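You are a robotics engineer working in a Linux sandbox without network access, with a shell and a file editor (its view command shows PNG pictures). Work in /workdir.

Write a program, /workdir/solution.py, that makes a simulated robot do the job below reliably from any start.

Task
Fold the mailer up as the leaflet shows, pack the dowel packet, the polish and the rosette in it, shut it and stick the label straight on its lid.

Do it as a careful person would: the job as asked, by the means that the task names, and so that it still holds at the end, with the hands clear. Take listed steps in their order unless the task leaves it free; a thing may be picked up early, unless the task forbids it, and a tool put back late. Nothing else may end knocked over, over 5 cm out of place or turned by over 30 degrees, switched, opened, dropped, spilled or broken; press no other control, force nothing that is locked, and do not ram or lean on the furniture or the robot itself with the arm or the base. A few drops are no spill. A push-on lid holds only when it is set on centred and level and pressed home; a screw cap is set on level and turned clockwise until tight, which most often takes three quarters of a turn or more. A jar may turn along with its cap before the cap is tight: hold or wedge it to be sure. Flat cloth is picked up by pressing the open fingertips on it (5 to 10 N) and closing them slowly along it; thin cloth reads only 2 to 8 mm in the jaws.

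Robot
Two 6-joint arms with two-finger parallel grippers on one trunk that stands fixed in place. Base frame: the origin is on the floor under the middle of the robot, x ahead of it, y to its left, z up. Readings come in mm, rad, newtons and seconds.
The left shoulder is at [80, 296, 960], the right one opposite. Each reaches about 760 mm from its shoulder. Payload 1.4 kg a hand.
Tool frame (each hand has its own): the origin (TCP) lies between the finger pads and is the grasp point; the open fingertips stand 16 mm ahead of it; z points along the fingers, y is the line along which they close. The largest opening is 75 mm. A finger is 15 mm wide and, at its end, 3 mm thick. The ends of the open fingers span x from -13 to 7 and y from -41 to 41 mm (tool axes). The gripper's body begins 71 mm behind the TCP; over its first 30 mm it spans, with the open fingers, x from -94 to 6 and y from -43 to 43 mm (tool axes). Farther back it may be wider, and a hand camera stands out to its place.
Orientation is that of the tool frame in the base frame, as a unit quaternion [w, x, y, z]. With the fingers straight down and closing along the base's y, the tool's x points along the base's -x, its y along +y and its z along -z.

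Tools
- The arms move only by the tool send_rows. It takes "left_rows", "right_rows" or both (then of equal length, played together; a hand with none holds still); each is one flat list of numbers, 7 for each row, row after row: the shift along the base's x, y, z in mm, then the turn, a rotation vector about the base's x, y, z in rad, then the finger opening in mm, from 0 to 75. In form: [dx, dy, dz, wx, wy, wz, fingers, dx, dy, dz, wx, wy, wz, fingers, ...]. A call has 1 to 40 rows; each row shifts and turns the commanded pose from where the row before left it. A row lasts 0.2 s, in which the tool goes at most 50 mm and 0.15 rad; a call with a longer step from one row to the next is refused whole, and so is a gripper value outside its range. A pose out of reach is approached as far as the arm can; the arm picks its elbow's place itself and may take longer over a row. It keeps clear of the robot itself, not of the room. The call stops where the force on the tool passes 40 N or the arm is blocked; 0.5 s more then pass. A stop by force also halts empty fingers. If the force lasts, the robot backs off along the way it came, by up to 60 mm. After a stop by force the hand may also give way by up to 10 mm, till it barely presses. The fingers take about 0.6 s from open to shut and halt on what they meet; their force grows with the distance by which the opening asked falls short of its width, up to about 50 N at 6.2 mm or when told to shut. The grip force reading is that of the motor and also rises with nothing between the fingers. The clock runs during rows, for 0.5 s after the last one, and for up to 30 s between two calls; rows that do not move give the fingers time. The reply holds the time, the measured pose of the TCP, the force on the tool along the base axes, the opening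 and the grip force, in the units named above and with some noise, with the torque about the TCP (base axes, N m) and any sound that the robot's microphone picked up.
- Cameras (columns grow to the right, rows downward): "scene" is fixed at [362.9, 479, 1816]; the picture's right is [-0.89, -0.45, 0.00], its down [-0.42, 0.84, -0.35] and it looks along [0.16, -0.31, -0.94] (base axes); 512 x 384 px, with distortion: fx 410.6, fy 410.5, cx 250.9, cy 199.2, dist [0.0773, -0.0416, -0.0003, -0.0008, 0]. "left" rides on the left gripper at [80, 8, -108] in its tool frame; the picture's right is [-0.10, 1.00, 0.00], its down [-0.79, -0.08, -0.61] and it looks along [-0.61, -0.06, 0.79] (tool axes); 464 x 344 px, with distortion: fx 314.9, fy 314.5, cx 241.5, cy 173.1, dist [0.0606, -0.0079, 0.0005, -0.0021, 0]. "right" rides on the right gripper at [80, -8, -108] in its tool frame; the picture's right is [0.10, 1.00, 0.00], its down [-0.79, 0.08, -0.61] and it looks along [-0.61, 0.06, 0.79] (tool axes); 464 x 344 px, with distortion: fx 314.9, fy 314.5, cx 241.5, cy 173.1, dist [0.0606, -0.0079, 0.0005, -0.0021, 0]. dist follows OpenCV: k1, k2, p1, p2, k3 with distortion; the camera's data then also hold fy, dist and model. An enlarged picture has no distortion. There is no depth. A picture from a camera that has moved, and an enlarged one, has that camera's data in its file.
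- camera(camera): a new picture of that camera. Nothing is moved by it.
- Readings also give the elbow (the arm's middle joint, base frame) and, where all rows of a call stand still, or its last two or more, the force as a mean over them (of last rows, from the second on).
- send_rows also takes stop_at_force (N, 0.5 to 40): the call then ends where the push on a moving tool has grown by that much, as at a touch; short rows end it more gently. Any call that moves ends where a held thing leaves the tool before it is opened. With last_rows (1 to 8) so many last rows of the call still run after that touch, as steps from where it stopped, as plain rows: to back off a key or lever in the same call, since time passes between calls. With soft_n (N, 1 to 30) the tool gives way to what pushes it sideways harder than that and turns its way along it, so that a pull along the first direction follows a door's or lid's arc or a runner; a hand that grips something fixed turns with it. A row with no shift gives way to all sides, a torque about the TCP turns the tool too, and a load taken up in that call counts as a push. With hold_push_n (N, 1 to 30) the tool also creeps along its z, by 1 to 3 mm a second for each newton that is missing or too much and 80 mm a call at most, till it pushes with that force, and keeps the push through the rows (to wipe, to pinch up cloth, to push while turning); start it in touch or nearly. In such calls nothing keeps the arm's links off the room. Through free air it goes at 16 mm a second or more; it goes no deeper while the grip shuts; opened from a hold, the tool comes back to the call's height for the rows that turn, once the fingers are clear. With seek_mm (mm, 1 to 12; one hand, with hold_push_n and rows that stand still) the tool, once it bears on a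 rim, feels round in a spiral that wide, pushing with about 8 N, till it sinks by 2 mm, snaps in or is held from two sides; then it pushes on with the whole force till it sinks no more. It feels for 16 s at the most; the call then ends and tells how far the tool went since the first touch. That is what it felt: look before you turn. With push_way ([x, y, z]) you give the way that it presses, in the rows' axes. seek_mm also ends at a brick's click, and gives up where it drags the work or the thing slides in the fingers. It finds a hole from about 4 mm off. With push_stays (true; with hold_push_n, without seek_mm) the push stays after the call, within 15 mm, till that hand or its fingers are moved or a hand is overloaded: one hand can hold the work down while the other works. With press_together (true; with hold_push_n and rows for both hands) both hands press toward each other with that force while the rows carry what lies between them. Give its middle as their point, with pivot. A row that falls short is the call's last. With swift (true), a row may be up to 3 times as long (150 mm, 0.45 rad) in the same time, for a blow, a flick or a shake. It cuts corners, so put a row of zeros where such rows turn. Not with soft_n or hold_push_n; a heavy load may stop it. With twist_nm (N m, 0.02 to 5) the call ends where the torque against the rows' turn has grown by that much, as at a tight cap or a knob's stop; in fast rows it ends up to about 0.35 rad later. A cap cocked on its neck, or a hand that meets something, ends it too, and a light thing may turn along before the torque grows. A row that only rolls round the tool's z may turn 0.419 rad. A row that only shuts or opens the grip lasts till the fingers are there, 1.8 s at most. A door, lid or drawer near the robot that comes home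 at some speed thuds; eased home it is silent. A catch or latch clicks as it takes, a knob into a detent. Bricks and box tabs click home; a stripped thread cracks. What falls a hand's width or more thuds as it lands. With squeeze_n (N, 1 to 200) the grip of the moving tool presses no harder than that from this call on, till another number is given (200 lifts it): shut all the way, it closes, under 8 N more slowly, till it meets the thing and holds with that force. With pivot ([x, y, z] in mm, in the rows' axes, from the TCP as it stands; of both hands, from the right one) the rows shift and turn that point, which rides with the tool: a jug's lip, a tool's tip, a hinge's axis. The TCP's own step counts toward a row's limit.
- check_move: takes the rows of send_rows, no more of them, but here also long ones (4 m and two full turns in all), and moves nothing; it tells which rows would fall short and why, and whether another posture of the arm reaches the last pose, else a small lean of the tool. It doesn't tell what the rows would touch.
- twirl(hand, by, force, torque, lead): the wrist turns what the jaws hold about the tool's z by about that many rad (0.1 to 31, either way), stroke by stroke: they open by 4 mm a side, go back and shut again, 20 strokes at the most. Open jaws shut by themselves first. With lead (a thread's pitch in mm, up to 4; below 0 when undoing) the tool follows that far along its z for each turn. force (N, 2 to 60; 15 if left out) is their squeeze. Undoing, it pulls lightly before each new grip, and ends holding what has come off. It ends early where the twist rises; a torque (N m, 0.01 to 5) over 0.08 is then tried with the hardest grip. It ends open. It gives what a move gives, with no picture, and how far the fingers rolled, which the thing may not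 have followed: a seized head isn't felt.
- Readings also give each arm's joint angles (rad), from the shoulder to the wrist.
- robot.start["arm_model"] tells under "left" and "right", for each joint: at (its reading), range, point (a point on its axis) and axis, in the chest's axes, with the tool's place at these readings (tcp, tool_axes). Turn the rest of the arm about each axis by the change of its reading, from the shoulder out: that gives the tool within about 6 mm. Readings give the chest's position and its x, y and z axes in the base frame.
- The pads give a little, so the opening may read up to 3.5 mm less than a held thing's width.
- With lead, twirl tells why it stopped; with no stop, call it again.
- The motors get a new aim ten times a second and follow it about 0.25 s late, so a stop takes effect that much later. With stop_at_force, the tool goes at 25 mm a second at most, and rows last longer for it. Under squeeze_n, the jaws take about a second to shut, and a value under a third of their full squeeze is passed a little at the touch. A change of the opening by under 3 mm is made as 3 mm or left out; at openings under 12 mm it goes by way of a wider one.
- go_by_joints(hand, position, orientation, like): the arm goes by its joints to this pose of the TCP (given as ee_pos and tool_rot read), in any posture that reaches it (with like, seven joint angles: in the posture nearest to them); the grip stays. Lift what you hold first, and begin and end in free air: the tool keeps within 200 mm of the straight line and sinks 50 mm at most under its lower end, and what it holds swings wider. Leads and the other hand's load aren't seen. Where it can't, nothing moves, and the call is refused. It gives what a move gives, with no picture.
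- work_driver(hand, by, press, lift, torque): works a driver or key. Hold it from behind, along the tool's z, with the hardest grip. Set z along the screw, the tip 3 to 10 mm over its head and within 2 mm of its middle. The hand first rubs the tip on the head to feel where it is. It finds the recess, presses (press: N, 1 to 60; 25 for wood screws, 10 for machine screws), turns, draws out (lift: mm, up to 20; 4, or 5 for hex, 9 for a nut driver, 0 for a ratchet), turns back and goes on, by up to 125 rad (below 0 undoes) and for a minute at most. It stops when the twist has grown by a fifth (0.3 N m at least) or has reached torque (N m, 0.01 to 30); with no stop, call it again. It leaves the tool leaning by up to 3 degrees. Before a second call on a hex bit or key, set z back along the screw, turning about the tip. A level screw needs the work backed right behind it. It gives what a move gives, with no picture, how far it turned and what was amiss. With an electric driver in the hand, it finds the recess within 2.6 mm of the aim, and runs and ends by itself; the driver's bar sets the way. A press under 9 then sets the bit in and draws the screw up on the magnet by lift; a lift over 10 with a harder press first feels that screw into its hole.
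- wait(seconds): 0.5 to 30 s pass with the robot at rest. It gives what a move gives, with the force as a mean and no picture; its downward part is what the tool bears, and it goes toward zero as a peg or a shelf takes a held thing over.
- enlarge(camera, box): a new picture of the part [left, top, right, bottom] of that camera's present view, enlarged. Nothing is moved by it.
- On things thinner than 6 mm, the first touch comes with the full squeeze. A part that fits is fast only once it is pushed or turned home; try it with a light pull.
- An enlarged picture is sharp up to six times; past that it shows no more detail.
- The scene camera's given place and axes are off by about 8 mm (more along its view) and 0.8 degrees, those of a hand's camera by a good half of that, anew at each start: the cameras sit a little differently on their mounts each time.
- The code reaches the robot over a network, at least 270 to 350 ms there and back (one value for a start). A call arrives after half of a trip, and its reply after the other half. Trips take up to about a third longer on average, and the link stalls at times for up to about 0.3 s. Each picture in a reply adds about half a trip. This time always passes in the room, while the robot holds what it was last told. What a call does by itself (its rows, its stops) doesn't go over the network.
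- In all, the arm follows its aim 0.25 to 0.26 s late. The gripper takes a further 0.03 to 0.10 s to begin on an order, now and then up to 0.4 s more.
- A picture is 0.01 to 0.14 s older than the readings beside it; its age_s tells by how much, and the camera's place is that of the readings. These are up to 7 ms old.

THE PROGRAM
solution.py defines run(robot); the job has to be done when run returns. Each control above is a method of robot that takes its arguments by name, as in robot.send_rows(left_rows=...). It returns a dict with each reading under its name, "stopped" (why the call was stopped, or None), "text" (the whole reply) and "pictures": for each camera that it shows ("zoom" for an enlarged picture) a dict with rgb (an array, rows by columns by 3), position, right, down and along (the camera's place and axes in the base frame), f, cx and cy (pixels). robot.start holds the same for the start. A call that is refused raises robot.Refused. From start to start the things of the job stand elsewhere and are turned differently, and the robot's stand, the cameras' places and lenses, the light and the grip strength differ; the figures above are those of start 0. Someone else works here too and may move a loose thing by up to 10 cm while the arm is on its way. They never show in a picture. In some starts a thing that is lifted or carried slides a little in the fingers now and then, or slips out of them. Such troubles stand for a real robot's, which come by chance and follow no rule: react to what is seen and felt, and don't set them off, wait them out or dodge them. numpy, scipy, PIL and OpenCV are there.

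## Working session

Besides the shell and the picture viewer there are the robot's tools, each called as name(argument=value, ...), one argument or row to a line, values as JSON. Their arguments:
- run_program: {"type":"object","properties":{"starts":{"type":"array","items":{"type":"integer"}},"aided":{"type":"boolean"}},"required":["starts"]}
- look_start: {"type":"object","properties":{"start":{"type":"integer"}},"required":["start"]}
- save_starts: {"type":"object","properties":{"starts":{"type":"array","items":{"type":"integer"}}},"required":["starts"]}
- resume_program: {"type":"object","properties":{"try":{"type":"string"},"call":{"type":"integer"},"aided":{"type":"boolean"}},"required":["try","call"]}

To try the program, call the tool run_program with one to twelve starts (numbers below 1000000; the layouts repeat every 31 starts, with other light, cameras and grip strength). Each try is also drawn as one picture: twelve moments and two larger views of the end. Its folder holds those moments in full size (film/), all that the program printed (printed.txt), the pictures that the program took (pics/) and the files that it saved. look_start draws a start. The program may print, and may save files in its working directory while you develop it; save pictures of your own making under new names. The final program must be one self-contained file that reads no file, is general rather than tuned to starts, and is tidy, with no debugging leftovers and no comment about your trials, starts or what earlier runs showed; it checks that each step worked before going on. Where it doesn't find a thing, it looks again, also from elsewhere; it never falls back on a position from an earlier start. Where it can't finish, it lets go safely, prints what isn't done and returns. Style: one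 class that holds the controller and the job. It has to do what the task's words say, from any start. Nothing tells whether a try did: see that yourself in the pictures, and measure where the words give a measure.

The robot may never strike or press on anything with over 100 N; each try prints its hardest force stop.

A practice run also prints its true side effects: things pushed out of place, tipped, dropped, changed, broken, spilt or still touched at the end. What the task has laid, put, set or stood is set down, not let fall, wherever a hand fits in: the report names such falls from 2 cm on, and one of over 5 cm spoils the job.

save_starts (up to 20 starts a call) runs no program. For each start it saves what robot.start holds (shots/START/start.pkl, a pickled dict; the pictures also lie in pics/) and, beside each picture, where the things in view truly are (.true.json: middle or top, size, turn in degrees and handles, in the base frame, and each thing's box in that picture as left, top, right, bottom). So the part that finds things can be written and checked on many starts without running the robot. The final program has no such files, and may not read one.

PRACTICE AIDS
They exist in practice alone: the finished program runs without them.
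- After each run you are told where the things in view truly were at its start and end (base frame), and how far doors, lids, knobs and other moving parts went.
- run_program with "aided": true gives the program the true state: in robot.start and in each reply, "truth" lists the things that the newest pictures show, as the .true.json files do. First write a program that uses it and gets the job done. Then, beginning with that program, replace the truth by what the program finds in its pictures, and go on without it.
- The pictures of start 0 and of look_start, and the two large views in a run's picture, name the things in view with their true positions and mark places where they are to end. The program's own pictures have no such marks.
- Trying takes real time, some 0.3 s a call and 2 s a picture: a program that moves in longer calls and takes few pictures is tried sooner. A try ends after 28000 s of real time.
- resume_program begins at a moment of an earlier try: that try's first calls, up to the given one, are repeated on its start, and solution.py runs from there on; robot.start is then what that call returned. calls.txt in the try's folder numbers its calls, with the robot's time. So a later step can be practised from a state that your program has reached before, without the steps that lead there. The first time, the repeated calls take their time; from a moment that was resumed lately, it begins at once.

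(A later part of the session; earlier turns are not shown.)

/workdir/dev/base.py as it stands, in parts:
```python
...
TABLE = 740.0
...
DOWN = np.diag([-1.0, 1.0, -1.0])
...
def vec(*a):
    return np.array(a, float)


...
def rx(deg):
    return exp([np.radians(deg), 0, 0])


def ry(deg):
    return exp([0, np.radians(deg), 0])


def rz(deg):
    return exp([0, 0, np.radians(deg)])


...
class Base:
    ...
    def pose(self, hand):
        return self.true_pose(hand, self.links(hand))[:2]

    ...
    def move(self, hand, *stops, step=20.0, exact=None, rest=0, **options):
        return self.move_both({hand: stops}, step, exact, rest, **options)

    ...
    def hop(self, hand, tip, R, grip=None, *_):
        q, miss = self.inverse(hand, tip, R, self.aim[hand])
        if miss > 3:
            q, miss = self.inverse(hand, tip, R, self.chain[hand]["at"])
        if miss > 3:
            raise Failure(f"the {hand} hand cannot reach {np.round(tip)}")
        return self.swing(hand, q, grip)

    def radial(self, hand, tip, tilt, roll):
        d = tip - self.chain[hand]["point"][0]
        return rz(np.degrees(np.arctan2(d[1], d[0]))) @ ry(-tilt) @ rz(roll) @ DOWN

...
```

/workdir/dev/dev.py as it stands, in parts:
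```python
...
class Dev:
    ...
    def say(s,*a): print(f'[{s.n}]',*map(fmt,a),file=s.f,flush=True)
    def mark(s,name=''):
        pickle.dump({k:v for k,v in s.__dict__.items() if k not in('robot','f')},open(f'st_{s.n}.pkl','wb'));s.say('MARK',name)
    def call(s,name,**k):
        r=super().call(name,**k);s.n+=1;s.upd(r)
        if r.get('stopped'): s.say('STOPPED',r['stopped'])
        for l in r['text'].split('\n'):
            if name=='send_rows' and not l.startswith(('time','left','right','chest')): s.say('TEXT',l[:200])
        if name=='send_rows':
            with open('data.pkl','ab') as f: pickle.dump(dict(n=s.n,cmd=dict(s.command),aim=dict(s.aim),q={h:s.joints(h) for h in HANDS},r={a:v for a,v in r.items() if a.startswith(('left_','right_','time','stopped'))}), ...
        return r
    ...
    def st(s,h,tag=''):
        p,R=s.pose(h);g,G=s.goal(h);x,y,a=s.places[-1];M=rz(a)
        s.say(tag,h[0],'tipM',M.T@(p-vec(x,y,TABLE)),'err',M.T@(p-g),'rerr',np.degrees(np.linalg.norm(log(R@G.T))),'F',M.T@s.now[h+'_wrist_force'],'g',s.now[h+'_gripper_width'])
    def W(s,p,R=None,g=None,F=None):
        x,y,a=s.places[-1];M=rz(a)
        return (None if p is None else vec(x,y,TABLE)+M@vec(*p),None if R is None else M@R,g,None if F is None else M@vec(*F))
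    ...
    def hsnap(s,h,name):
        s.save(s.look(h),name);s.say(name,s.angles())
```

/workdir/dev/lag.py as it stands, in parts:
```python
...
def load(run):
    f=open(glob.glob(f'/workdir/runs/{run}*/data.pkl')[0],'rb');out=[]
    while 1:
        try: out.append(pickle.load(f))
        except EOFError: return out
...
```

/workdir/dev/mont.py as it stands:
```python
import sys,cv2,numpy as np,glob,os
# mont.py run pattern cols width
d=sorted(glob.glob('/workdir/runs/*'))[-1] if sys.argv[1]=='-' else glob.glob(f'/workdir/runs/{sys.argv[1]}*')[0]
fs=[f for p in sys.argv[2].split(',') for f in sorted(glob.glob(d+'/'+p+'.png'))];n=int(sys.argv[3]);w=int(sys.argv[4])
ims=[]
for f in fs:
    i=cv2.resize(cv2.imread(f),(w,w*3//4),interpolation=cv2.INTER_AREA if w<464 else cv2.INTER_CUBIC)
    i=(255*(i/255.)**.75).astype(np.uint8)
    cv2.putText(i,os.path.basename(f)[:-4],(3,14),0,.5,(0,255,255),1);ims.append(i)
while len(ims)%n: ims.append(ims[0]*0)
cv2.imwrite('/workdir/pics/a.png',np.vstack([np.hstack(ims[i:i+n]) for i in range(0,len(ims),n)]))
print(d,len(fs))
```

```bash
cd /workdir; cat $(ls -d runs/* | tail -1)/log.txt | cut -c1-200; python3 dev/mont.py - 'f*,g*,h*,k1a,k3a,k3b' 4 400
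```

```text
[49]  r tipM [133.9, 1.5, 16.6] err [-1.1, 1.4, 1.6] rerr 0.4 F [1.5, -1.2, 0.2] g 0.0
[50]  r tipM [134.5, 0.5, 3.9] err [-0.5, 0.5, 0.9] rerr 0.2 F [-0.3, 0.1, 0.9] g 0.0
[51]  r tipM [136.1, -0.1, 0.4] err [1.1, -0.1, -2.6] rerr 0.5 F [0.4, -0.1, 10.5] g 0.0
[55]  l tipM [-44.8, -111.3, 13.6] err [0.2, -0.3, -0.4] rerr 0.2 F [-0.4, 1.2, -0.9] g 0.0
[59]  l tipM [-45.3, -108.6, 8.7] err [-0.3, 0.4, 0.7] rerr 0.2 F [-0.1, -1.5, 0.8] g 0.0
[59] MARK pre
[59] [[-0.2, -1.5, -1.0, -0.8, -0.7, -0.3], [0.6, 0.8, 0.9, 0.7, 0.8, 0.7]]
[60]  l tipM [-44.8, -107.9, 6.4] err [0.2, 1.1, 0.4] rerr 0.3 F [0.7, -1.1, 0.4] g 0.0
[61]  l tipM [-45.0, -108.3, 4.4] err [0.0, 0.7, 0.3] rerr 0.3 F [-0.5, -0.6, 0.8] g 0.0
[62]  l tipM [-44.2, -109.4, 2.8] err [0.8, -0.4, -0.2] rerr 0.4 F [0.2, 0.8, 0.9] g 0.0
[63]  l tipM [-44.2, -109.9, 1.9] err [0.8, -0.9, -0.1] rerr 0.5 F [0.2, -0.0, 2.9] g 0.0
[64]  l tipM [-44.1, -109.9, 1.9] err [0.9, -0.9, 0.9] rerr 0.5 F [1.4, -1.1, 5.7] g 0.0
[65] f0 rwt=0
[66]  l tipM [-43.6, -106.4, 2.3] err [1.4, 0.6, 0.1] rerr 0.5 F [0.1, -2.0, 0.1] g 0.0
[67]  l tipM [-45.1, -106.1, 2.4] err [-0.1, -1.1, 0.2] rerr 0.3 F [0.2, -1.2, 0.1] g 0.0
[68]  l tipM [-45.1, -106.0, 2.0] err [-0.1, -3.0, -0.2] rerr 0.4 F [1.4, -2.2, 0.9] g 0.0
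[69]  l tipM [-45.0, -106.2, 1.9] err [-0.0, -5.1, -0.3] rerr 0.8 F [1.8, -3.7, 3.5] g 0.0
[70]  l tipM [-45.2, -105.6, 1.8] err [-0.2, -7.6, -0.4] rerr 1.5 F [1.5, -4.1, 4.1] g 0.0
[71] g0 rwt=0
[72]  l tipM [-45.1, -106.0, 1.8] err [-0.2, -8.5, -2.1] rerr 1.8 F [0.7, -3.8, 3.1] g 0.0
[73] h03 rwt=0
[74]  l tipM [-45.4, -104.9, 3.1] err [-0.4, -7.5, -3.2] rerr 1.5 F [-0.5, -1.7, -1.3] g 0.0
[75] h06 rfe=0 fw=0 row=0 rwt=0 rbe=0 rlw=0
[76]  l tipM [-45.2, -97.9, 10.2] err [-0.2, -1.0, 0.7] rerr 0.3 F [1.4, -0.5, 0.2] g 0.0
[77] h10 rfe=0 fw=0 rwt=0 rbe=0 rlw=0
[78]  l tipM [-44.9, -94.7, 14.6] err [0.1, 1.3, 1.2] rerr 0.5 F [0.8, 0.8, -0.9] g 0.0
[79] h15 rfe=0 fw=0 rwt=0 rbe=0 rlw=0
[80]  l tipM [-45.0, -94.8, 17.4] err [0.0, 0.1, 0.2] rerr 0.2 F [0.0, 0.5, -0.5] g 0.0
[81] h20 rfe=0 fw=0 rwt=0 rbe=0 rlw=0
[82]  l tipM [-44.8, -91.6, 24.6] err [0.2, -0.1, 0.1] rerr 0.2 F [1.1, -0.3, -0.7] g 0.0
[83] h30 rfe=0 fw=0 rwt=0 rbe=0 rlw=0
[84]  l tipM [-45.4, -88.0, 31.1] err [-0.4, -1.1, -0.0] rerr 0.1 F [0.9, -0.1, -1.2] g 0.0
[85] h40 rfe=0 fw=0 rwt=0 rbe=0
[86]  l tipM [-44.8, -80.9, 28.2] err [0.2, -2.4, -0.2] rerr 0.7 F [-0.8, 1.7, -0.6] g 0.0
[87] h45 rfe=0 fw=0 rwt=0 rbe=0
[87] MARK scooped
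/workdir/runs/013_start20 11
```

```bash
cd /workdir; python3 - <<'E'
import cv2,numpy as np,glob
d=sorted(glob.glob('runs/*'))[-1]
ims=[]
for n in ['f0','g0','h03','h06','h10','h30']:
    i=cv2.imread(f'{d}/{n}.png')[120:260,160:340];i=cv2.resize(i,None,fx=3,fy=3,interpolation=cv2.INTER_CUBIC);ims.append((255*(i/255.)**.6).astype(np.uint8))
cv2.imwrite('pics/a.png',np.vstack([np.hstack(ims[:3]),np.hstack(ims[3:])]))
E
```

```text
(no output)
```

View /workdir/pics/a.png

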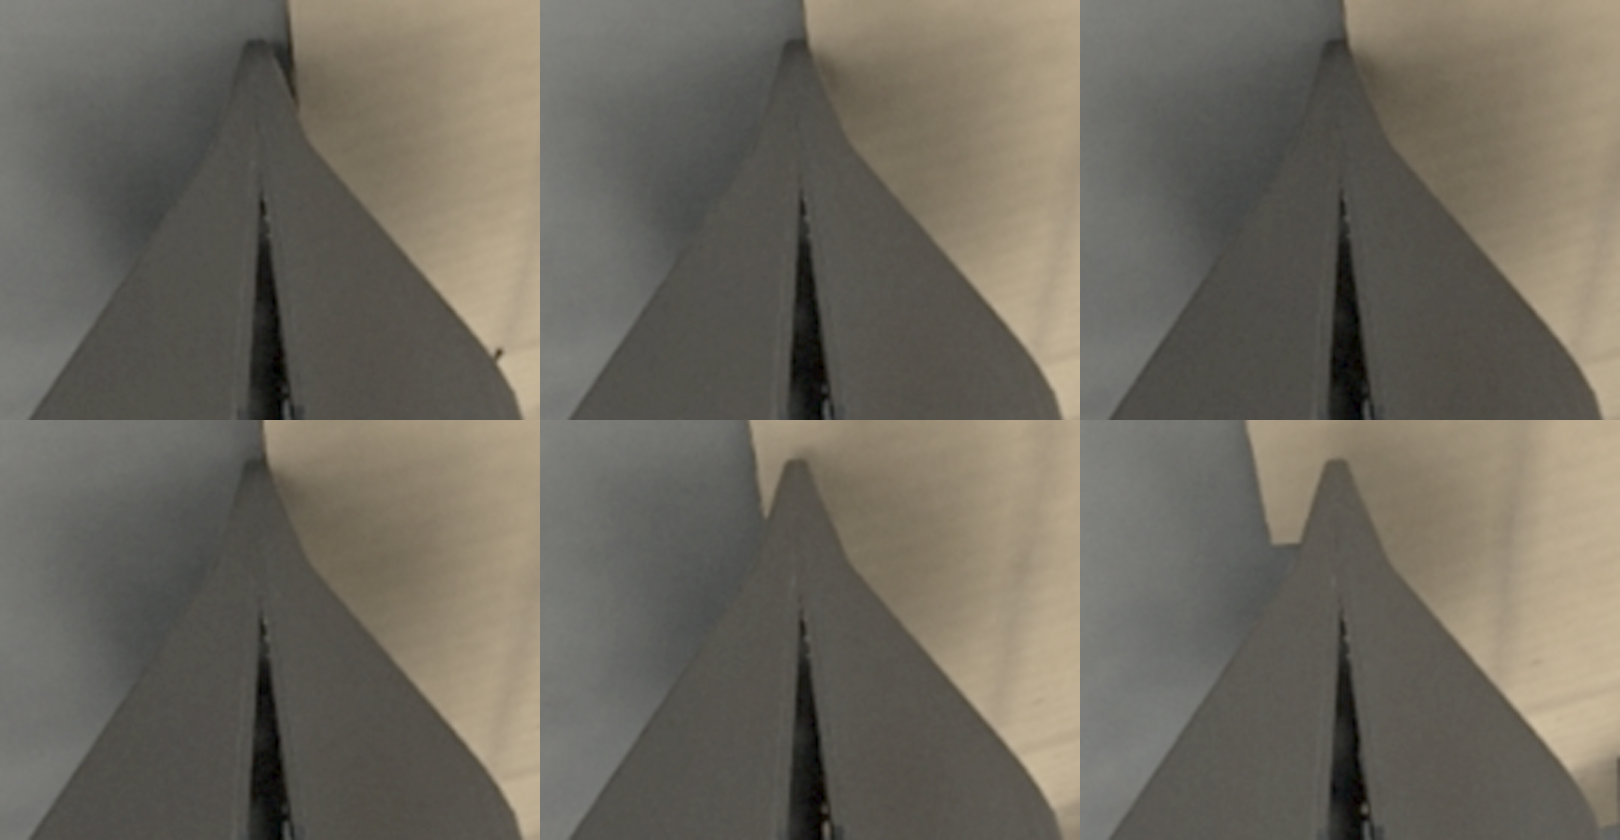

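```bash
cd /workdir; cat > solution.py <<'E'
import sys; sys.path.insert(0,'/workdir/dev')
from dev import *
class J(Dev,Base): pass
def run(robot):
    b=J(robot,('009',44))
    D=rz(90)@DOWN
    p=b.W((80,-72,3))[0];R=b.radial('right',p,25,0)
    b.hop('right',p+[0,0,100],R,0);b.move('right',(p+[0,0,12],),exact=1);b.move('right',(p,),step=4);b.move('right',(p,None,None,vec(0,0,-12)),rest=1);b.st('right')
    y=-72;T=20
    def arc(a,r,t,dz=0): return b.W((-89.7-r*np.cos(np.radians(a)),y,1.5+dz+r*np.sin(np.radians(a))),ry(-t)@D)
    b.hop('left',*b.W((-141,y,80),ry(-T)@D,0));b.move('left',b.W((-141,y,14)),exact=1);b.move('left',b.W((-140,y,8)),step=4,exact=.8);b.st('left');b.mark('pre')
    for z in (5,3,2,1,0,-1):
        b.move('left',b.W((-140,y,z)),step=3,rest=1);b.st('left')
        if b.pose('left')[0][2]-TABLE>z+.8 and z<4: break
    z=b.pose('left')[0][2]-TABLE+.3
    for x in (-137,-132,-126):
        b.move('left',b.W((x,y,z)),step=3);b.st('left')
    b.hsnap('left','g0')
    for a in (6,12,20,30,40):
        b.move('left',arc(a,37,T),step=3);b.st('left');b.hsnap('left',f'h{a:02d}')
    b.move('left',arc(45,34,30),step=3);b.st('left');b.hsnap('left','h45')
    b.mark('scooped')
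    if b.truth['mailer left front ear']['now']<10: return
    for i,(a,t) in enumerate([(45,30),(60,25),(90,15),(110,10),(130,10),(150,10),(166,10)]):
        way=[arc(u,34,30+(t-30)*max(0,(u-44)/(a-44))) for u in np.linspace(15,a,8)]
        b.move('left',*way[2:],step=6);b.st('left');b.hsnap('left',f'k{i}a')
        b.move('left',*way[::-1],step=8);b.hsnap('left',f'k{i}b')
    b.call('wait',seconds=30);b.hsnap('left','l')
E
```

```text
(no output)
```

resume_program(
  try="009_start20",
  call=44,
  aided=true,
)

```text
start 20: the program ran to its end; ended at 163 s after 33 calls; force stops 0; side effects: sp mailer front is still touched; picture: runs/014_start20/film.png
truly, at the start (base frame, mm): mailer middle [453.0, 93.0, 741.0], turned -108.0 degrees; dowel packet middle [427.0, -198.0, 750.0], turned 113.0 degrees; mailer inside top [456.0, 92.0, 743.0], turned -108.0 degrees; polish middle [323.0, -365.0, 749.0], turned -75.0 degrees; rosette middle [418.0, -281.0, 749.0], turned 3.0 degrees; label middle [587.0, -159.0, 815.0], turned -59.0 degrees; mailer right front ear middle [346.0, 10.0, 741.0], turned to -0.0 degrees (shut 90.0, open 0.0); mailer front wall middle [378.0, 117.0, 741.0], turned to 0.0 degrees (shut 90.0, open 0.0); mailer right outer wall middle [416.0, -21.0, 741.0], turned to -0.0 degrees (shut 90.0, open 0.0); mailer right wall top middle [407.0, -49.0, 741.0], turned to -0.0 degrees (shut 90.0, open 0.0); mailer right inner wall middle [398.0, -77.0, 741.0], turned to 0.0 degrees (shut 90.0, open 0.0); mailer left front ear middle [413.0, 224.0, 741.0], turned to -0.0 degrees (shut 90.0, open 0.0); mailer right back ear middle [492.0, -37.0, 741.0], turned to 0.0 degrees (shut 90.0, open 0.0); mailer back wall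 middle [527.0, 70.0, 741.0], turned to -0.0 degrees (shut 90.0, open 0.0); mailer left outer wall middle [489.0, 208.0, 741.0], turned to -0.0 degrees (shut 90.0, open 0.0); label feeder middle [624.0, -137.0, 777.0], turned -59.0 degrees
truly, at the end (base frame, mm): mailer middle [453.0, 93.0, 742.0], turned -108.0 degrees; dowel packet middle [427.0, -198.0, 750.0], turned 113.0 degrees; mailer inside top [456.0, 92.0, 743.0], turned -108.0 degrees; rosette middle [418.0, -281.0, 749.0], turned 3.0 degrees; label middle [587.0, -159.0, 815.0], turned -59.0 degrees; mailer right front ear middle [346.0, 10.0, 742.0], turned to 0.0 degrees (shut 90.0, open 0.0); mailer left front ear middle [414.0, 223.0, 742.0], turned to 0.0 degrees (shut 90.0, open 0.0); mailer left outer wall middle [489.0, 208.0, 742.0], turned to -0.0 degrees (shut 90.0, open 0.0); mailer right outer wall middle [416.0, -21.0, 742.0], turned to 0.0 degrees (shut 90.0, open 0.0); mailer left wall top middle [498.0, 236.0, 742.0], turned to -0.0 degrees (shut 90.0, open 0.0); mailer front wall middle [379.0, 117.0, 742.0], turned to -0.0 degrees (shut 90.0, open 0.0); mailer right wall top middle [407.0, -49.0, 742.0], turned to -0.0 degrees (shut 90.0, open 0.0); mailer left inner wall middle [507.0, 264.0, 742.0], turned to -0.0 degrees (shut 90.0, open 0.0); mailer right inner wall middle [398.0, -77.0, 742.0], turned to -0.0 degrees (shut 90.0, open 0.0); mailer right back ear middle [492.0, -37.0, 742.0], turned to 0.0 degrees (shut 90.0, open 0.0); mailer left back ear middle [560.0, 177.0, 742.0], turned to -0.0 degrees (shut 90.0, open 0.0)
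truly, parts that move: mailer right front ear turns from 90 (shut) to 0 (open) degrees: -0 at the start, -0 to -0 on the way, 0 at the end; mailer front wall turns from 90 (shut) to 0 (open) degrees: 0 at the start, 0 to 0 on the way, -0 at the end; mailer right outer wall turns from 90 (shut) to 0 (open) degrees: -0 at the start, -0 to -0 on the way, 0 at the end; mailer right wall top turns from 90 (shut) to 0 (open) degrees: -0 at the start, -0 to -0 on the way, -0 at the end; mailer right inner wall turns from 90 (shut) to 0 (open) degrees: 0 at the start, 0 to 0 on the way, -0 at the end; mailer left front ear turns from 90 (shut) to 0 (open) degrees: -0 at the start, -0 to 3.6 on the way, 0 at the end; mailer right back ear turns from 90 (shut) to 0 (open) degrees: 0 at the start, 0 to 0 on the way, 0 at the end; mailer back wall turns from 90 (shut) to 0 (open) degrees: -0 at the start, -0 to -0 on the way, -0 at the end
```

```bash
cd /workdir; cat $(ls -d runs/* | tail -1)/log.txt | cut -c1-200; python3 dev/mont.py - 'g*,h*,k2*,k4*,l' 4 400
```

```text
[50]  r tipM [79.5, -74.8, -0.7] err [-0.5, -2.8, -3.7] rerr 0.5 F [0.7, -0.9, 16.1] g 0.0
[56]  l tipM [-140.5, -72.0, 8.2] err [-0.5, -0.0, 0.1] rerr 0.2 F [0.2, 0.6, 0.3] g 0.0
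[56] MARK pre
[57]  l tipM [-139.1, -72.3, 5.6] err [0.9, -0.3, 0.6] rerr 0.4 F [0.3, 0.5, 0.3] g 0.0
[58]  l tipM [-138.6, -73.2, 2.6] err [1.4, -1.2, -0.4] rerr 0.5 F [-0.3, 0.2, 2.1] g 0.0
[59]  l tipM [-138.7, -73.0, 2.3] err [1.3, -1.0, 0.3] rerr 0.4 F [0.1, -0.7, 0.8] g 0.0
[60]  l tipM [-139.0, -72.5, 1.8] err [1.0, -0.5, 0.7] rerr 0.3 F [0.8, 0.4, 0.6] g 0.0
[61]  l tipM [-139.2, -72.0, 1.5] err [0.8, 0.0, 1.5] rerr 0.2 F [-0.1, 0.4, 0.5] g 0.0
[62]  l tipM [-136.6, -72.2, 1.4] err [0.5, -0.2, -0.4] rerr 0.3 F [-0.6, 2.1, -0.7] g 0.0
[63]  l tipM [-135.9, -71.9, 1.1] err [-3.9, 0.1, -0.6] rerr 0.6 F [-2.5, 2.4, -0.4] g 0.0
[64]  l tipM [-135.7, -72.2, 0.9] err [-9.7, -0.2, -0.9] rerr 0.8 F [-4.3, 0.7, 1.4] g 0.0
[65] g0 
[66]  l tipM [-135.4, -72.7, 0.9] err [-8.9, -0.6, -4.5] rerr 1.0 F [-3.3, 0.2, -1.7] g 0.0
[67] h06 
[68]  l tipM [-135.8, -72.1, 4.1] err [-9.9, -0.1, -5.1] rerr 1.3 F [-3.7, 1.3, -1.5] g 0.0
[69] h12 lfe=3
[70]  l tipM [-134.4, -71.9, 8.8] err [-10.0, 0.1, -5.3] rerr 1.3 F [-0.3, 0.2, 0.1] g 0.0
[71] h20 
[72]  l tipM [-121.4, -72.7, 16.3] err [0.4, -0.6, -3.6] rerr 0.5 F [-0.7, 1.7, -1.3] g 0.0
[73] h30 
[74]  l tipM [-118.1, -71.3, 22.3] err [-0.0, 0.7, -2.9] rerr 0.5 F [-1.3, 1.8, -0.8] g 0.0
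[75] h40 
[76]  l tipM [-114.6, -73.5, 23.5] err [-0.8, -1.5, -2.1] rerr 0.7 F [1.0, -1.4, -0.6] g 0.0
[77] h45 
[77] MARK scooped
/workdir/runs/014_start20 7
```

```bash
cd /workdir; cat > solution.py <<'E'
import sys; sys.path.insert(0,'/workdir/dev')
from dev import *
class J(Dev,Base): pass
def run(robot):
    b=J(robot,('009',44))
    D=rz(90)@DOWN
    p=b.W((80,-72,3))[0];R=b.radial('right',p,25,0)
    b.hop('right',p+[0,0,100],R,0);b.move('right',(p+[0,0,12],),exact=1);b.move('right',(p,),step=4);b.move('right',(p,None,None,vec(0,0,-18)),rest=1);b.st('right')
    y=-72
    b.hop('left',*b.W((-141,y,80),ry(-10)@D,0))
    for T,pre,step in [(8,12,3),(8,25,3),(0,25,3),(16,25,3),(30,25,3),(8,25,10)]:
        b.say('VARIANT',T,pre,step)
        b.move('left',b.W((-141,y,22),ry(-T)@D),exact=1);b.move('left',b.W((-140,y,8)),step=4,exact=.8)
        for z in (4,2,1,0,-1,-2):
            b.move('left',b.W((-140,y,z)),step=3,rest=1)
            if b.pose('left')[0][2]-TABLE>z+1.2 and z<2: break
        z=b.pose('left')[0][2]-TABLE+.3;b.st('left')
        b.move('left',b.W((-134,y,z)),step=3);b.st('left')
        b.move('left',b.W((-136+pre,y,z)),step=3);b.st('left')
        b.move('left',b.W((-136+pre,y,z+18)),step=step);b.st('left');b.hsnap('left',f'h{T}_{pre}_{step}')
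        b.call('wait',seconds=4);b.st('left');b.hsnap('left',f'i{T}_{pre}_{step}')
        b.move('left',b.W((-145,y,z+18)),step=8)
E
```

```text
(no output)
```

resume_program(
  try="009_start20",
  call=44,
  aided=true,
)

```text
start 20: the program ran to its end; ended at 322 s after 113 calls; force stops 0; side effects: sp mailer front is still touched; picture: runs/015_start20/film.png
truly, at the start (base frame, mm): mailer middle [453.0, 93.0, 741.0], turned -108.0 degrees; dowel packet middle [427.0, -198.0, 750.0], turned 113.0 degrees; mailer inside top [456.0, 92.0, 743.0], turned -108.0 degrees; polish middle [323.0, -365.0, 749.0], turned -75.0 degrees; rosette middle [418.0, -281.0, 749.0], turned 3.0 degrees; label middle [587.0, -159.0, 815.0], turned -59.0 degrees; mailer right front ear middle [346.0, 10.0, 741.0], turned to -0.0 degrees (shut 90.0, open 0.0); mailer front wall middle [378.0, 117.0, 741.0], turned to 0.0 degrees (shut 90.0, open 0.0); mailer right outer wall middle [416.0, -21.0, 741.0], turned to -0.0 degrees (shut 90.0, open 0.0); mailer right wall top middle [407.0, -49.0, 741.0], turned to -0.0 degrees (shut 90.0, open 0.0); mailer right inner wall middle [398.0, -77.0, 741.0], turned to 0.0 degrees (shut 90.0, open 0.0); mailer left front ear middle [413.0, 224.0, 741.0], turned to -0.0 degrees (shut 90.0, open 0.0); mailer right back ear middle [492.0, -37.0, 741.0], turned to 0.0 degrees (shut 90.0, open 0.0); mailer back wall middle [527.0, 70.0, 741.0], turned to -0.0 degrees (shut 90.0, open 0.0); mailer left outer wall middle [489.0, 208.0, 741.0], turned to -0.0 degrees (shut 90.0, open 0.0); label feeder middle [624.0, -137.0, 777.0], turned -59.0 degrees
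truly, at the end (base frame, mm): mailer middle [453.0, 94.0, 742.0], turned -108.0 degrees; dowel packet middle [427.0, -198.0, 750.0], turned 113.0 degrees; mailer inside top [457.0, 92.0, 743.0], turned -108.0 degrees; rosette middle [418.0, -281.0, 749.0], turned 3.0 degrees; label middle [587.0, -159.0, 815.0], turned -59.0 degrees; mailer right front ear middle [346.0, 10.0, 742.0], turned to 1.4 degrees (shut 90.0, open 0.0); mailer left front ear middle [413.0, 220.0, 753.0], turned to 32.3 degrees (shut 90.0, open 0.0); mailer left wall top middle [498.0, 236.0, 742.0], turned to -0.0 degrees (shut 90.0, open 0.0); mailer right outer wall middle [417.0, -21.0, 742.0], turned to 1.0 degrees (shut 90.0, open 0.0); mailer left inner wall middle [507.0, 264.0, 742.0], turned to -0.0 degrees (shut 90.0, open 0.0); mailer left outer wall middle [489.0, 208.0, 742.0], turned to -0.0 degrees (shut 90.0, open 0.0); mailer front wall middle [379.0, 117.0, 742.0], turned to -0.0 degrees (shut 90.0, open 0.0); mailer right wall top middle [408.0, -49.0, 742.0], turned to -0.0 degrees (shut 90.0, open 0.0); mailer right inner wall middle [399.0, -77.0, 743.0], turned to -0.0 degrees (shut 90.0, open 0.0); glide packet middle [500.0, 390.0, 750.0], turned -86.0 degrees; mailer right back ear middle [492.0, -37.0, 742.0], turned to 1.0 degrees (shut 90.0, open 0.0)
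truly, parts that move: mailer right front ear turns from 90 (shut) to 0 (open) degrees: -0 at the start, -0 to 1.4 on the way, 1.4 at the end; mailer front wall turns from 90 (shut) to 0 (open) degrees: 0 at the start, 0 to 0 on the way, -0 at the end; mailer right outer wall turns from 90 (shut) to 0 (open) degrees: -0 at the start, -0 to 1.3 on the way, 1 at the end; mailer right wall top turns from 90 (shut) to 0 (open) degrees: -0 at the start, -0 to -0 on the way, -0 at the end; mailer right inner wall turns from 90 (shut) to 0 (open) degrees: 0 at the start, 0 to 0 on the way, -0 at the end; mailer left front ear turns from 90 (shut) to 0 (open) degrees: -0 at the start, -0 to 59.3 on the way, 32.3 at the end; mailer right back ear turns from 90 (shut) to 0 (open) degrees: 0 at the start, 0 to 1 on the way, 1 at the end; mailer back wall turns from 90 (shut) to 0 (open) degrees: -0 at the start, -0 to -0 on the way, -0 at the end
```

```bash
cd /workdir; cat $(ls -d runs/* | tail -1)/log.txt | cut -c1-200; python3 dev/mont.py - 'h*' 3 400
```

```text
[51]  r tipM [83.2, -76.8, -3.8] err [3.2, -4.8, -6.8] rerr 0.7 F [2.0, -1.2, 24.2] g 0.0
[52] VARIANT 8 12 3
[62]  l tipM [-139.3, -71.8, 2.2] err [0.7, 0.2, 1.2] rerr 0.3 F [-0.4, 0.2, 0.9] g 0.0
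[63]  l tipM [-137.1, -72.7, 2.7] err [-3.1, -0.7, 0.2] rerr 0.1 F [-2.1, 2.0, -0.6] g 0.0
[64]  l tipM [-125.1, -72.0, 3.1] err [-1.1, 0.0, 0.6] rerr 0.5 F [-0.6, 2.1, 0.3] g 0.0
[65]  l tipM [-123.6, -74.0, 19.8] err [0.4, -2.0, -0.7] rerr 0.5 F [-0.3, 0.1, -1.7] g 0.0
[66] h8_12_3 
[67]  l tipM [-123.4, -73.6, 20.9] err [0.6, -1.5, 0.4] rerr 0.4 F [-0.3, 0.4, -1.5] g 0.0
[68] i8_12_3 
[69] VARIANT 8 25 3
[80]  l tipM [-139.4, -72.5, -0.2] err [0.6, -0.5, 1.8] rerr 0.1 F [2.0, -1.5, 2.3] g 0.0
[81]  l tipM [-137.3, -72.7, 0.5] err [-3.2, -0.7, 0.4] rerr 0.7 F [-1.6, 3.0, -1.0] g 0.0
[82]  l tipM [-136.4, -73.0, 0.4] err [-25.3, -1.0, 0.3] rerr 3.9 F [-7.2, 1.9, -0.9] g 0.0
[83]  l tipM [-133.1, -73.6, 16.9] err [-22.1, -1.5, -1.3] rerr 3.9 F [-5.1, -0.5, -0.9] g 0.0
[84] h8_25_3 lfe=20
[85]  l tipM [-132.4, -73.3, 18.6] err [-21.4, -1.3, 0.5] rerr 3.8 F [-5.2, -0.1, -0.3] g 0.0
[86] i8_25_3 lfe=22
[87] VARIANT 0 25 3
[100]  l tipM [-140.4, -71.4, 0.3] err [-0.4, 0.6, 1.3] rerr 0.3 F [1.4, -0.7, 0.3] g 0.0
[101]  l tipM [-138.5, -71.4, 1.5] err [-4.5, 0.6, 0.8] rerr 0.4 F [-1.8, 2.9, -1.6] g 0.0
[102]  l tipM [-137.6, -71.6, 2.7] err [-26.6, 0.4, 2.0] rerr 4.1 F [-6.2, 1.7, 0.1] g 0.0
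[103]  l tipM [-130.9, -72.0, 20.2] err [-19.9, 0.1, 1.5] rerr 4.0 F [-3.1, -0.4, -0.5] g 0.0
[104] h0_25_3 lfe=34
[105]  l tipM [-130.4, -71.8, 21.1] err [-19.4, 0.2, 2.5] rerr 3.9 F [-3.4, 0.4, -0.3] g 0.0
[106] i0_25_3 lfe=36
[107] VARIANT 16 25 3
[116]  l tipM [-140.7, -71.0, 4.9] err [-0.7, 1.0, 3.9] rerr 0.2 F [0.4, -0.3, -0.1] g 0.0
[117]  l tipM [-134.2, -72.1, 4.3] err [-0.2, -0.1, -0.9] rerr 0.4 F [-1.2, 1.9, -1.1] g 0.0
[118]  l tipM [-131.5, -71.5, 9.7] err [-20.5, 0.5, 4.5] rerr 2.9 F [-6.2, 1.2, 1.2] g 0.0
[119]  l tipM [-122.3, -72.4, 24.2] err [-11.3, -0.4, 1.0] rerr 2.3 F [-1.6, 0.1, -0.1] g 0.0
[120] h16_25_3 lfe=46
[121]  l tipM [-120.8, -72.0, 25.9] err [-9.8, -0.0, 2.7] rerr 2.0 F [-2.7, -0.8, 0.5] g 0.0
[122] i16_25_3 lfe=49
[123] VARIANT 30 25 3
[134]  l tipM [-138.9, -71.3, 1.9] err [1.1, 0.7, 1.9] rerr 0.3 F [1.3, -3.0, 1.7] g 0.0
[135]  l tipM [-133.6, -72.9, 2.9] err [0.4, -0.9, 0.7] rerr 0.2 F [-1.0, 2.6, -0.8] g 0.0
[136]  l tipM [-119.4, -68.5, 6.0] err [-8.4, 3.5, 3.8] rerr 1.3 F [-3.6, 0.9, 0.3] g 0.0
[137]  l tipM [-113.0, -69.4, 19.5] err [-2.0, 2.7, -0.7] rerr 0.9 F [-0.1, -0.0, -1.3] g 0.0
[138] h30_25_3 rfe=1 row=1 lfe=49
[139]  l tipM [-112.7, -69.7, 20.6] err [-1.7, 2.3, 0.4] rerr 0.7 F [-1.1, -0.3, -2.2] g 0.0
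[140] i30_25_3 rfe=1 row=1 lfe=49
[141] VARIANT 8 25 10
[150]  l tipM [-139.6, -72.1, 0.3] err [0.4, -0.1, 1.3] rerr 0.2 F [-0.6, -2.0, 1.1] g 0.0
[151]  l tipM [-134.8, -70.5, 0.6] err [-0.7, 1.5, -0.0] rerr 0.5 F [-1.5, 2.7, -1.0] g 0.0
[152]  l tipM [-129.4, -70.6, 7.9] err [-18.4, 1.4, 7.3] rerr 2.4 F [-6.2, 0.6, 1.8] g 0.0
[153]  l tipM [-119.4, -71.3, 18.7] err [-8.4, 0.8, 0.1] rerr 1.5 F [-1.9, -1.6, -0.7] g 0.0
[154] h8_25_10 rfe=1 row=1 lfe=56
[155]  l tipM [-116.7, -71.2, 20.4] err [-5.7, 0.8, 1.8] rerr 0.9 F [-1.0, -0.8, -0.7] g 0.0
[156] i8_25_10 rfe=1 row=1 lfe=59
/workdir/runs/015_start20 6
```

```bash
cd /workdir; cat > solution.py <<'E'
import sys; sys.path.insert(0,'/workdir/dev')
from dev import *
class J(Dev,Base): pass
def scoop(b,h,edge,n,R,pre=25,lift=20):
    edge=vec(*edge,0);n=vec(*n,0);p=edge-6*n
    b.move(h,b.W(p+[0,0,22],R,0),exact=1);b.move(h,b.W(p+[0,0,7]),step=4,exact=.8)
    for z in (2,0,-1.5,-3,-4.5):
        b.move(h,b.W(p+[0,0,z]),step=3,rest=1)
        if b.now[h+'_wrist_force'][2]>3.5: break
    z=b.pose(h)[0][2]-TABLE;b.st(h,'touch')
    b.move(h,b.W(p+[0,0,z]),b.W(edge+3*n+[0,0,z]),b.W(edge+(pre-3)*n+[0,0,z]),step=3);b.st(h,'pre')
    b.move(h,b.W(edge+(pre-3)*n+[0,0,z+lift]),step=3);b.st(h,'lift')
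def run(robot):
    b=J(robot,('009',44))
    D=rz(90)@DOWN
    p=b.W((80,-35,3))[0];R=b.radial('right',p,25,0)
    b.hop('right',p+[0,0,100],R,0);b.move('right',(p+[0,0,12],),exact=1);b.move('right',(p,),step=4);b.move('right',(p,None,None,vec(0,0,-14)),rest=1);b.st('right')
    y=-72
    def arc(a,r,t,dz=0): return b.W((-89.7-r*np.cos(np.radians(a)),y,1.5+dz+r*np.sin(np.radians(a))),ry(-t)@D)
    b.hop('left',*b.W((-141,y,80),ry(-5)@D,0))
    scoop(b,'left',(-135.5,y),(1,0),ry(-5)@D);b.hsnap('left','a')
    b.move('left',arc(55,28,15),step=3);b.hsnap('left','b')
    b.move('left',arc(10,45,15),step=6);b.hsnap('left','c')
    for i,(a,t) in enumerate([(60,25),(90,15),(110,10),(130,10),(150,10),(170,10)]):
        way=[arc(u,34,30+(t-30)*max(0,(u-44)/(a-44))) for u in np.linspace(15,a,8)]
        b.move('left',*way,step=6);b.st('left');b.hsnap('left',f'k{i}a')
        b.move('left',*way[::-1],step=8);b.hsnap('left',f'k{i}b')
        if i in(2,5): b.call('wait',seconds=30);b.hsnap('left',f'k{i}c');b.call('wait',seconds=30);b.hsnap('left',f'k{i}d')
    b.mark('ear')
    D2=rz(-90)@D;x=-45
    def arc(a,r,t,dz=0): return b.W((x,-51.6-r*np.cos(np.radians(a)),1.5+dz+r*np.sin(np.radians(a))),rx(t)@ry(-15)@D2)
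    b.move('left',b.W((-130,-100,90)));b.hop('left',*b.W((x,-110,80),rx(5)@ry(-15)@D2,0))
    scoop(b,'left',(x,-103.8),(0,1),rx(5)@ry(-15)@D2);b.hsnap('left','m')
    b.move('left',arc(55,33,15),step=3);b.st('left');b.hsnap('left','n')
    b.move('left',arc(10,55,15),step=6);b.hsnap('left','o')
E
```

```text
(no output)
```

resume_program(
  try="009_start20",
  call=44,
  aided=true,
)

```text
start 20: the program ran to its end; ended at 370 s after 74 calls; force stops 0; side effects: sp mailer is still touched; picture: runs/016_start20/film.png
truly, at the start (base frame, mm): mailer middle [453.0, 93.0, 741.0], turned -108.0 degrees; dowel packet middle [427.0, -198.0, 750.0], turned 113.0 degrees; mailer inside top [456.0, 92.0, 743.0], turned -108.0 degrees; polish middle [323.0, -365.0, 749.0], turned -75.0 degrees; rosette middle [418.0, -281.0, 749.0], turned 3.0 degrees; label middle [587.0, -159.0, 815.0], turned -59.0 degrees; mailer right front ear middle [346.0, 10.0, 741.0], turned to -0.0 degrees (shut 90.0, open 0.0); mailer front wall middle [378.0, 117.0, 741.0], turned to 0.0 degrees (shut 90.0, open 0.0); mailer right outer wall middle [416.0, -21.0, 741.0], turned to -0.0 degrees (shut 90.0, open 0.0); mailer right wall top middle [407.0, -49.0, 741.0], turned to -0.0 degrees (shut 90.0, open 0.0); mailer right inner wall middle [398.0, -77.0, 741.0], turned to 0.0 degrees (shut 90.0, open 0.0); mailer left front ear middle [413.0, 224.0, 741.0], turned to -0.0 degrees (shut 90.0, open 0.0); mailer right back ear middle [492.0, -37.0, 741.0], turned to 0.0 degrees (shut 90.0, open 0.0); mailer back wall middle [527.0, 70.0, 741.0], turned to -0.0 degrees (shut 90.0, open 0.0); mailer left outer wall middle [489.0, 208.0, 741.0], turned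 to -0.0 degrees (shut 90.0, open 0.0); label feeder middle [624.0, -137.0, 777.0], turned -59.0 degrees
truly, at the end (base frame, mm): mailer middle [457.0, 93.0, 741.0], turned -110.0 degrees; dowel packet middle [427.0, -198.0, 750.0], turned 113.0 degrees; mailer inside top [461.0, 92.0, 743.0], turned -110.0 degrees; rosette middle [418.0, -281.0, 749.0], turned 3.0 degrees; label middle [587.0, -159.0, 815.0], turned -59.0 degrees; mailer right outer wall middle [417.0, -20.0, 742.0], turned to 0.2 degrees (shut 90.0, open 0.0); mailer right front ear middle [347.0, 13.0, 742.0], turned to 0.2 degrees (shut 90.0, open 0.0); mailer left front ear middle [415.0, 202.0, 764.0], turned to 93.9 degrees (shut 90.0, open 0.0); mailer front wall middle [384.0, 119.0, 742.0], turned to 0.7 degrees (shut 90.0, open 0.0); mailer right wall top middle [407.0, -48.0, 742.0], turned to -0.0 degrees (shut 90.0, open 0.0); mailer right inner wall middle [397.0, -76.0, 742.0], turned to -0.0 degrees (shut 90.0, open 0.0); mailer right back ear middle [492.0, -38.0, 742.0], turned to 0.2 degrees (shut 90.0, open 0.0); mailer left outer wall middle [497.0, 206.0, 742.0], turned to -0.0 degrees (shut 90.0, open 0.0); mailer back wall middle [531.0, 67.0, 742.0], turned to 0.0 degrees (shut 90.0, open 0.0); mailer left wall top middle [507.0, 234.0, 742.0], turned to -0.0 degrees (shut 90.0, open 0.0); mailer left inner wall middle [517.0, 261.0, 742.0], turned to -0.0 degrees (shut 90.0, open 0.0)
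truly, parts that move: mailer right front ear turns from 90 (shut) to 0 (open) degrees: -0 at the start, -0 to 0.2 on the way, 0.2 at the end; mailer front wall turns from 90 (shut) to 0 (open) degrees: 0 at the start, 0 to 0.7 on the way, 0.7 at the end; mailer right outer wall turns from 90 (shut) to 0 (open) degrees: -0 at the start, -0 to 0.2 on the way, 0.2 at the end; mailer right wall top turns from 90 (shut) to 0 (open) degrees: -0 at the start, -0 to -0 on the way, -0 at the end; mailer right inner wall turns from 90 (shut) to 0 (open) degrees: 0 at the start, 0 to 0 on the way, -0 at the end; mailer left front ear turns from 90 (shut) to 0 (open) degrees: -0 at the start, -0 to 170.7 on the way, 93.9 at the end; mailer right back ear turns from 90 (shut) to 0 (open) degrees: 0 at the start, 0 to 0.2 on the way, 0.2 at the end; mailer back wall turns from 90 (shut) to 0 (open) degrees: -0 at the start, -0 to -0 on the way, 0 at the end
```

```bash
cd /workdir; cat $(ls -d runs/* | tail -1)/log.txt | cut -c1-200; python3 dev/mont.py - 'a,b,c,k1*,k2a,k2b,k5a,k5b,m,n,o' 4 400
```

```text
[51]  r tipM [82.9, -33.7, -1.8] err [2.9, 1.3, -4.8] rerr 0.5 F [1.8, -0.6, 20.8] g 0.0
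[63] touch l tipM [-140.9, -71.4, 0.0] err [0.6, 0.5, 1.5] rerr 0.2 F [0.2, 1.9, 5.6] g 0.0
[64] pre l tipM [-136.8, -71.7, 1.0] err [-23.3, 0.3, 0.9] rerr 3.5 F [-6.7, 0.2, -0.6] g 0.0
[65] lift l tipM [-133.2, -72.5, 18.8] err [-19.7, -0.5, -1.2] rerr 3.8 F [-4.4, -0.6, -0.7] g 0.0
[66] a lfe=23
[68] b lfe=27
[70] c lfe=8
[71]  l tipM [-114.7, -71.4, 34.8] err [-8.0, 0.6, 3.8] rerr 1.4 F [-2.5, 1.7, 1.0] g 0.0
[72] k0a fw=0 lfe=57
[74] k0b lfe=28
[75]  l tipM [-92.4, -70.8, 36.1] err [-2.7, 1.2, 0.6] rerr 0.9 F [-1.6, 2.5, 0.0] g 0.0
[76] k1a rfe=0 row=0 lfe=87 rbe=0
[78] k1b rfe=0 row=0 lfe=45 rbe=0
[79]  l tipM [-80.0, -71.7, 34.3] err [-1.9, 0.3, 0.8] rerr 0.9 F [-1.2, 1.4, -1.3] g 0.0
[80] k2a rfe=0 row=0 lfe=109 rbe=0
[82] k2b rfe=0 row=0 lfe=57 rbe=0
[84] k2c rfe=0 row=0 lfe=57 rbe=0
[86] k2d rfe=0 row=0 lfe=57 rbe=0
[87]  l tipM [-69.8, -71.9, 29.3] err [-2.0, 0.1, 1.7] rerr 0.7 F [-1.1, 1.2, 0.4] g 0.0
[88] k3a rfe=0 row=0 lfe=129 rbe=0
[90] k3b rfe=0 row=0 lfe=69 rbe=0
[91]  l tipM [-61.2, -72.9, 18.8] err [-1.0, -0.9, 0.3] rerr 0.7 F [-0.2, 0.3, 1.6] g 0.0
[92] k4a rfe=0 row=0 lfe=152 rbe=0
[94] k4b rfe=0 row=0 lfe=81 rbe=0
[95]  l tipM [-56.8, -72.2, 8.6] err [-0.5, -0.2, 1.2] rerr 0.7 F [-0.0, -0.3, 1.4] g 0.0
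[96] k5a rfe=0 row=0 lfe=170 rbe=0
[98] k5b rfe=0 row=0 lfe=93 rbe=0
[100] k5c rfe=0 row=0 lfe=93 rbe=0
[102] k5d rfe=0 row=0 lfe=93 rbe=0
[102] MARK ear
[111] touch l tipM [-44.5, -108.9, 1.9] err [0.5, 0.9, -0.1] rerr 0.2 F [0.3, 0.2, 4.9] g 0.0
[112] pre l tipM [-44.0, -102.8, 1.9] err [1.0, -21.0, -0.1] rerr 4.0 F [-0.4, -5.3, 2.7] g 0.0
[113] lift l tipM [-44.9, -81.8, 22.0] err [0.1, 0.0, 0.1] rerr 0.4 F [0.1, -0.9, -1.9] g 0.0
[114] m rfe=0 fw=0 row=0 lfe=93 rbe=0
[115]  l tipM [-45.4, -71.9, 28.6] err [-0.4, -1.4, 0.0] rerr 0.6 F [-0.3, 1.8, -0.6] g 0.0
[116] n rfe=0 fw=0 row=0 lfe=93 rbe=0
[118] o rfe=0 fw=0 row=0 lfe=93 rbe=0
/workdir/runs/016_start20 12
```

```bash
cd /workdir; cat dev/rect.py; cat dev/lib.py | head -60; python3 - <<'E'
import json
t=json.load(open('/workdir/shots/3/pics/000_scene.true.json'))
print(type(t)); 
T=t if isinstance(t,list) else t[list(t)[0]]
for x in T[:20]: print(json.dumps(x)[:330])
E
```

```text
import sys; sys.path.insert(0,'/workdir/dev')
from lib import *
def rect(c,o,ax,ay,xr,yr,s):
    X,Y=np.meshgrid(np.arange(xr[0],xr[1],1/s),np.arange(yr[1],yr[0],-1/s))
    P=o+X[...,None]*ax+Y[...,None]*ay
    d=(P-c['position'])@camR(c);x=d[...,0]/d[...,2];y=d[...,1]/d[...,2];k=camD(c);r2=x*x+y*y;m=1+k[0]*r2+k[1]*r2*r2
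    u=c['f']*(x*m+2*k[2]*x*y+k[3]*(r2+2*x*x))+c['cx'];v=c.get('fy',c['f'])*(y*m+k[2]*(r2+2*y*y)+2*k[3]*x*y)+c['cy']
    return cv2.remap(c['rgb'],u.astype('f4'),v.astype('f4'),cv2.INTER_CUBIC)
def grid(im,xr,yr,s,st=10):
    im=im.copy();o=im.copy()
    for x in range(int(np.ceil(xr[0]/st))*st,xr[1],st):
        cv2.line(o,(int((x-xr[0])*s),0),(int((x-xr[0])*s),im.shape[0]),(0,255,255) if x%50==0 else (0,120,255),1)
    for y in range(int(np.ceil(yr[0]/st))*st,yr[1],st):
        cv2.line(o,(0,int((yr[1]-y)*s)),(im.shape[1],int((yr[1]-y)*s)),(0,255,255) if y%50==0 else (0,120,255),1)
    im=cv2.addWeighted(im,.7,o,.3,0)
    for x in range(int(np.ceil(xr[0]/50))*50,xr[1],50): cv2.putText(im,str(x),(int((x-xr[0])*s),12),0,.45,(255,255,0),1)
    for y in range(int(np.ceil(yr[0]/50))*50,yr[1],50): cv2.putText(im,str(y),(0,int((yr[1]-y)*s)),0,.45,(255,255,0),1)
    return im
import numpy as np, os, json, time, pickle, cv2
from scipy.spatial.transform import Rotation as Rot
def q2R(q): return Rot.from_quat([q[1],q[2],q[3],q[0]]).as_matrix()
def R2q(R):
    q=Rot.from_matrix(R).as_quat(); return [q[3],q[0],q[1],q[2]]
def rv(v): return Rot.from_rotvec(np.asarray(v,float)).as_matrix()
def lg(R): return Rot.from_matrix(R).as_rotvec()
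def Rx(d): return rv([np.radians(d),0,0])
def Ry(d): return rv([0,np.radians(d),0])
def Rz(d): return rv([0,0,np.radians(d)])
DOWN=np.diag([-1.,1,-1])
def A(*a): return np.array(a,float)
def camR(c): return np.array([c['right'],c['down'],c['along']],float).T
def camK(c): return np.array([[c['f'],0,c['cx']],[0,c.get('fy',c['f']),c['cy']],[0,0,1.]])
def camD(c): return np.array(c.get('dist',np.zeros(5)),float)
def proj(P,c):
    P=np.asarray(P,float); d=(P.reshape(-1,3)-c['position'])@camR(c)
    uv,_=cv2.projectPoints(d,np.zeros(3),np.zeros(3),camK(c),camD(c))
    return uv.reshape(P.shape[:-1]+(2,))
def unproj(uv,c,z):
    uv=np.asarray(uv,float); n=cv2.undistortPoints(uv.reshape(-1,1,2),camK(c),camD(c)).reshape(-1,2)
    d=np.c_[n,np.ones(len(n))]@camR(c).T; p=np.array(c['position'],float)
    return (p+d*((z-p[2])/d[:,2:3])).reshape(uv.shape[:-1]+(3,))
def loadpic(f):
    c=json.load(open(f[:-4]+'.json')); c['rgb']=cv2.imread(f)[:,:,::-1].copy(); c['position']=np.array(c['position']); return c
class Kin:
    def __init__(s,m):
        k=[0,1,3,4,5,6]
        s.at=np.array(m['at'])[k]; s.rng=np.array(m['range'])[k]; s.pt=np.array(m['point'])[k]+[0,0,960]; s.ax=np.array(m['axis'])[k]
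        s.ax/=np.linalg.norm(s.ax,axis=1)[:,None]
        s.p=np.array(m['tcp'])+[0,0,960]; s.R=Rot.from_matrix(np.array(m['tool_axes']).T).as_matrix()
    def fk(s,q,full=False):
        R=np.eye(3);t=np.zeros(3);P=[];X=[]
        for i in range(6):
            P.append(R@s.pt[i]+t);X.append(R@s.ax[i])
            a=q[i]-s.at[i];k=s.ax[i];K=np.array([[0,-k[2],k[1]],[k[2],0,-k[0]],[-k[1],k[0],0]])
            Q=np.eye(3)+np.sin(a)*K+(1-np.cos(a))*K@K
            t=t+R@(s.pt[i]-Q@s.pt[i]);R=R@Q
        p=R@s.p+t;R=R@s.R
        if not full: return p,R
        P=np.array(P);X=np.array(X)
        return p,R,np.vstack([np.cross(X,p-P).T,X.T]),P
    def ik(s,p,R,q=None,n=60):
        q=s.at.copy() if q is None else np.array(q,float)
        W=np.r_[1,1,1,200,200,200.]
        for _ in range(n):
            p1,R1,J,_=s.fk(q,True);e=np.r_[p-p1,lg(R@R1.T)]*W
            if np.linalg.norm(e)<.05:break
            J=J*W[:,None];d=np.linalg.solve(J.T@J+25*np.eye(6),J.T@e);d*=min(1,.4/np.abs(d).max())
            q=np.clip(q+d,s.rng[:,0],s.rng[:,1])
        return q,np.linalg.norm(e)
class Bot:
    def __init__(s,robot,resume=None):
        s.rb=robot;s.r=robot.start;s.n=0;s.f=open('log.txt','w');s.truth={}
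        s.cmd={h:[np.array(s.r[h+'_ee_pos'],float),q2R(s.r[h+'_tool_rot']),75.] for h in('left','right')} if not resume else None
        s.mem={}
        if resume:
            d=pickle.load(open(f'/workdir/runs/{resume[0]}/st_{resume[1]}.pkl','rb'));s.cmd=d['cmd'];s.n=resume[1];s.mem=d['mem'];s.r=d['r'];s.truth=d['truth']
        else: s.mem['start']={k:v for k,v in robot.start.items()}
        s.kin={h:Kin(s.mem['start']['arm_model'][h]) for h in('left','right')}
<class 'dict'>Traceback (most recent call last):
  File "<stdin>", line 5, in <module>
TypeError: 'float' object is not subscriptable
```

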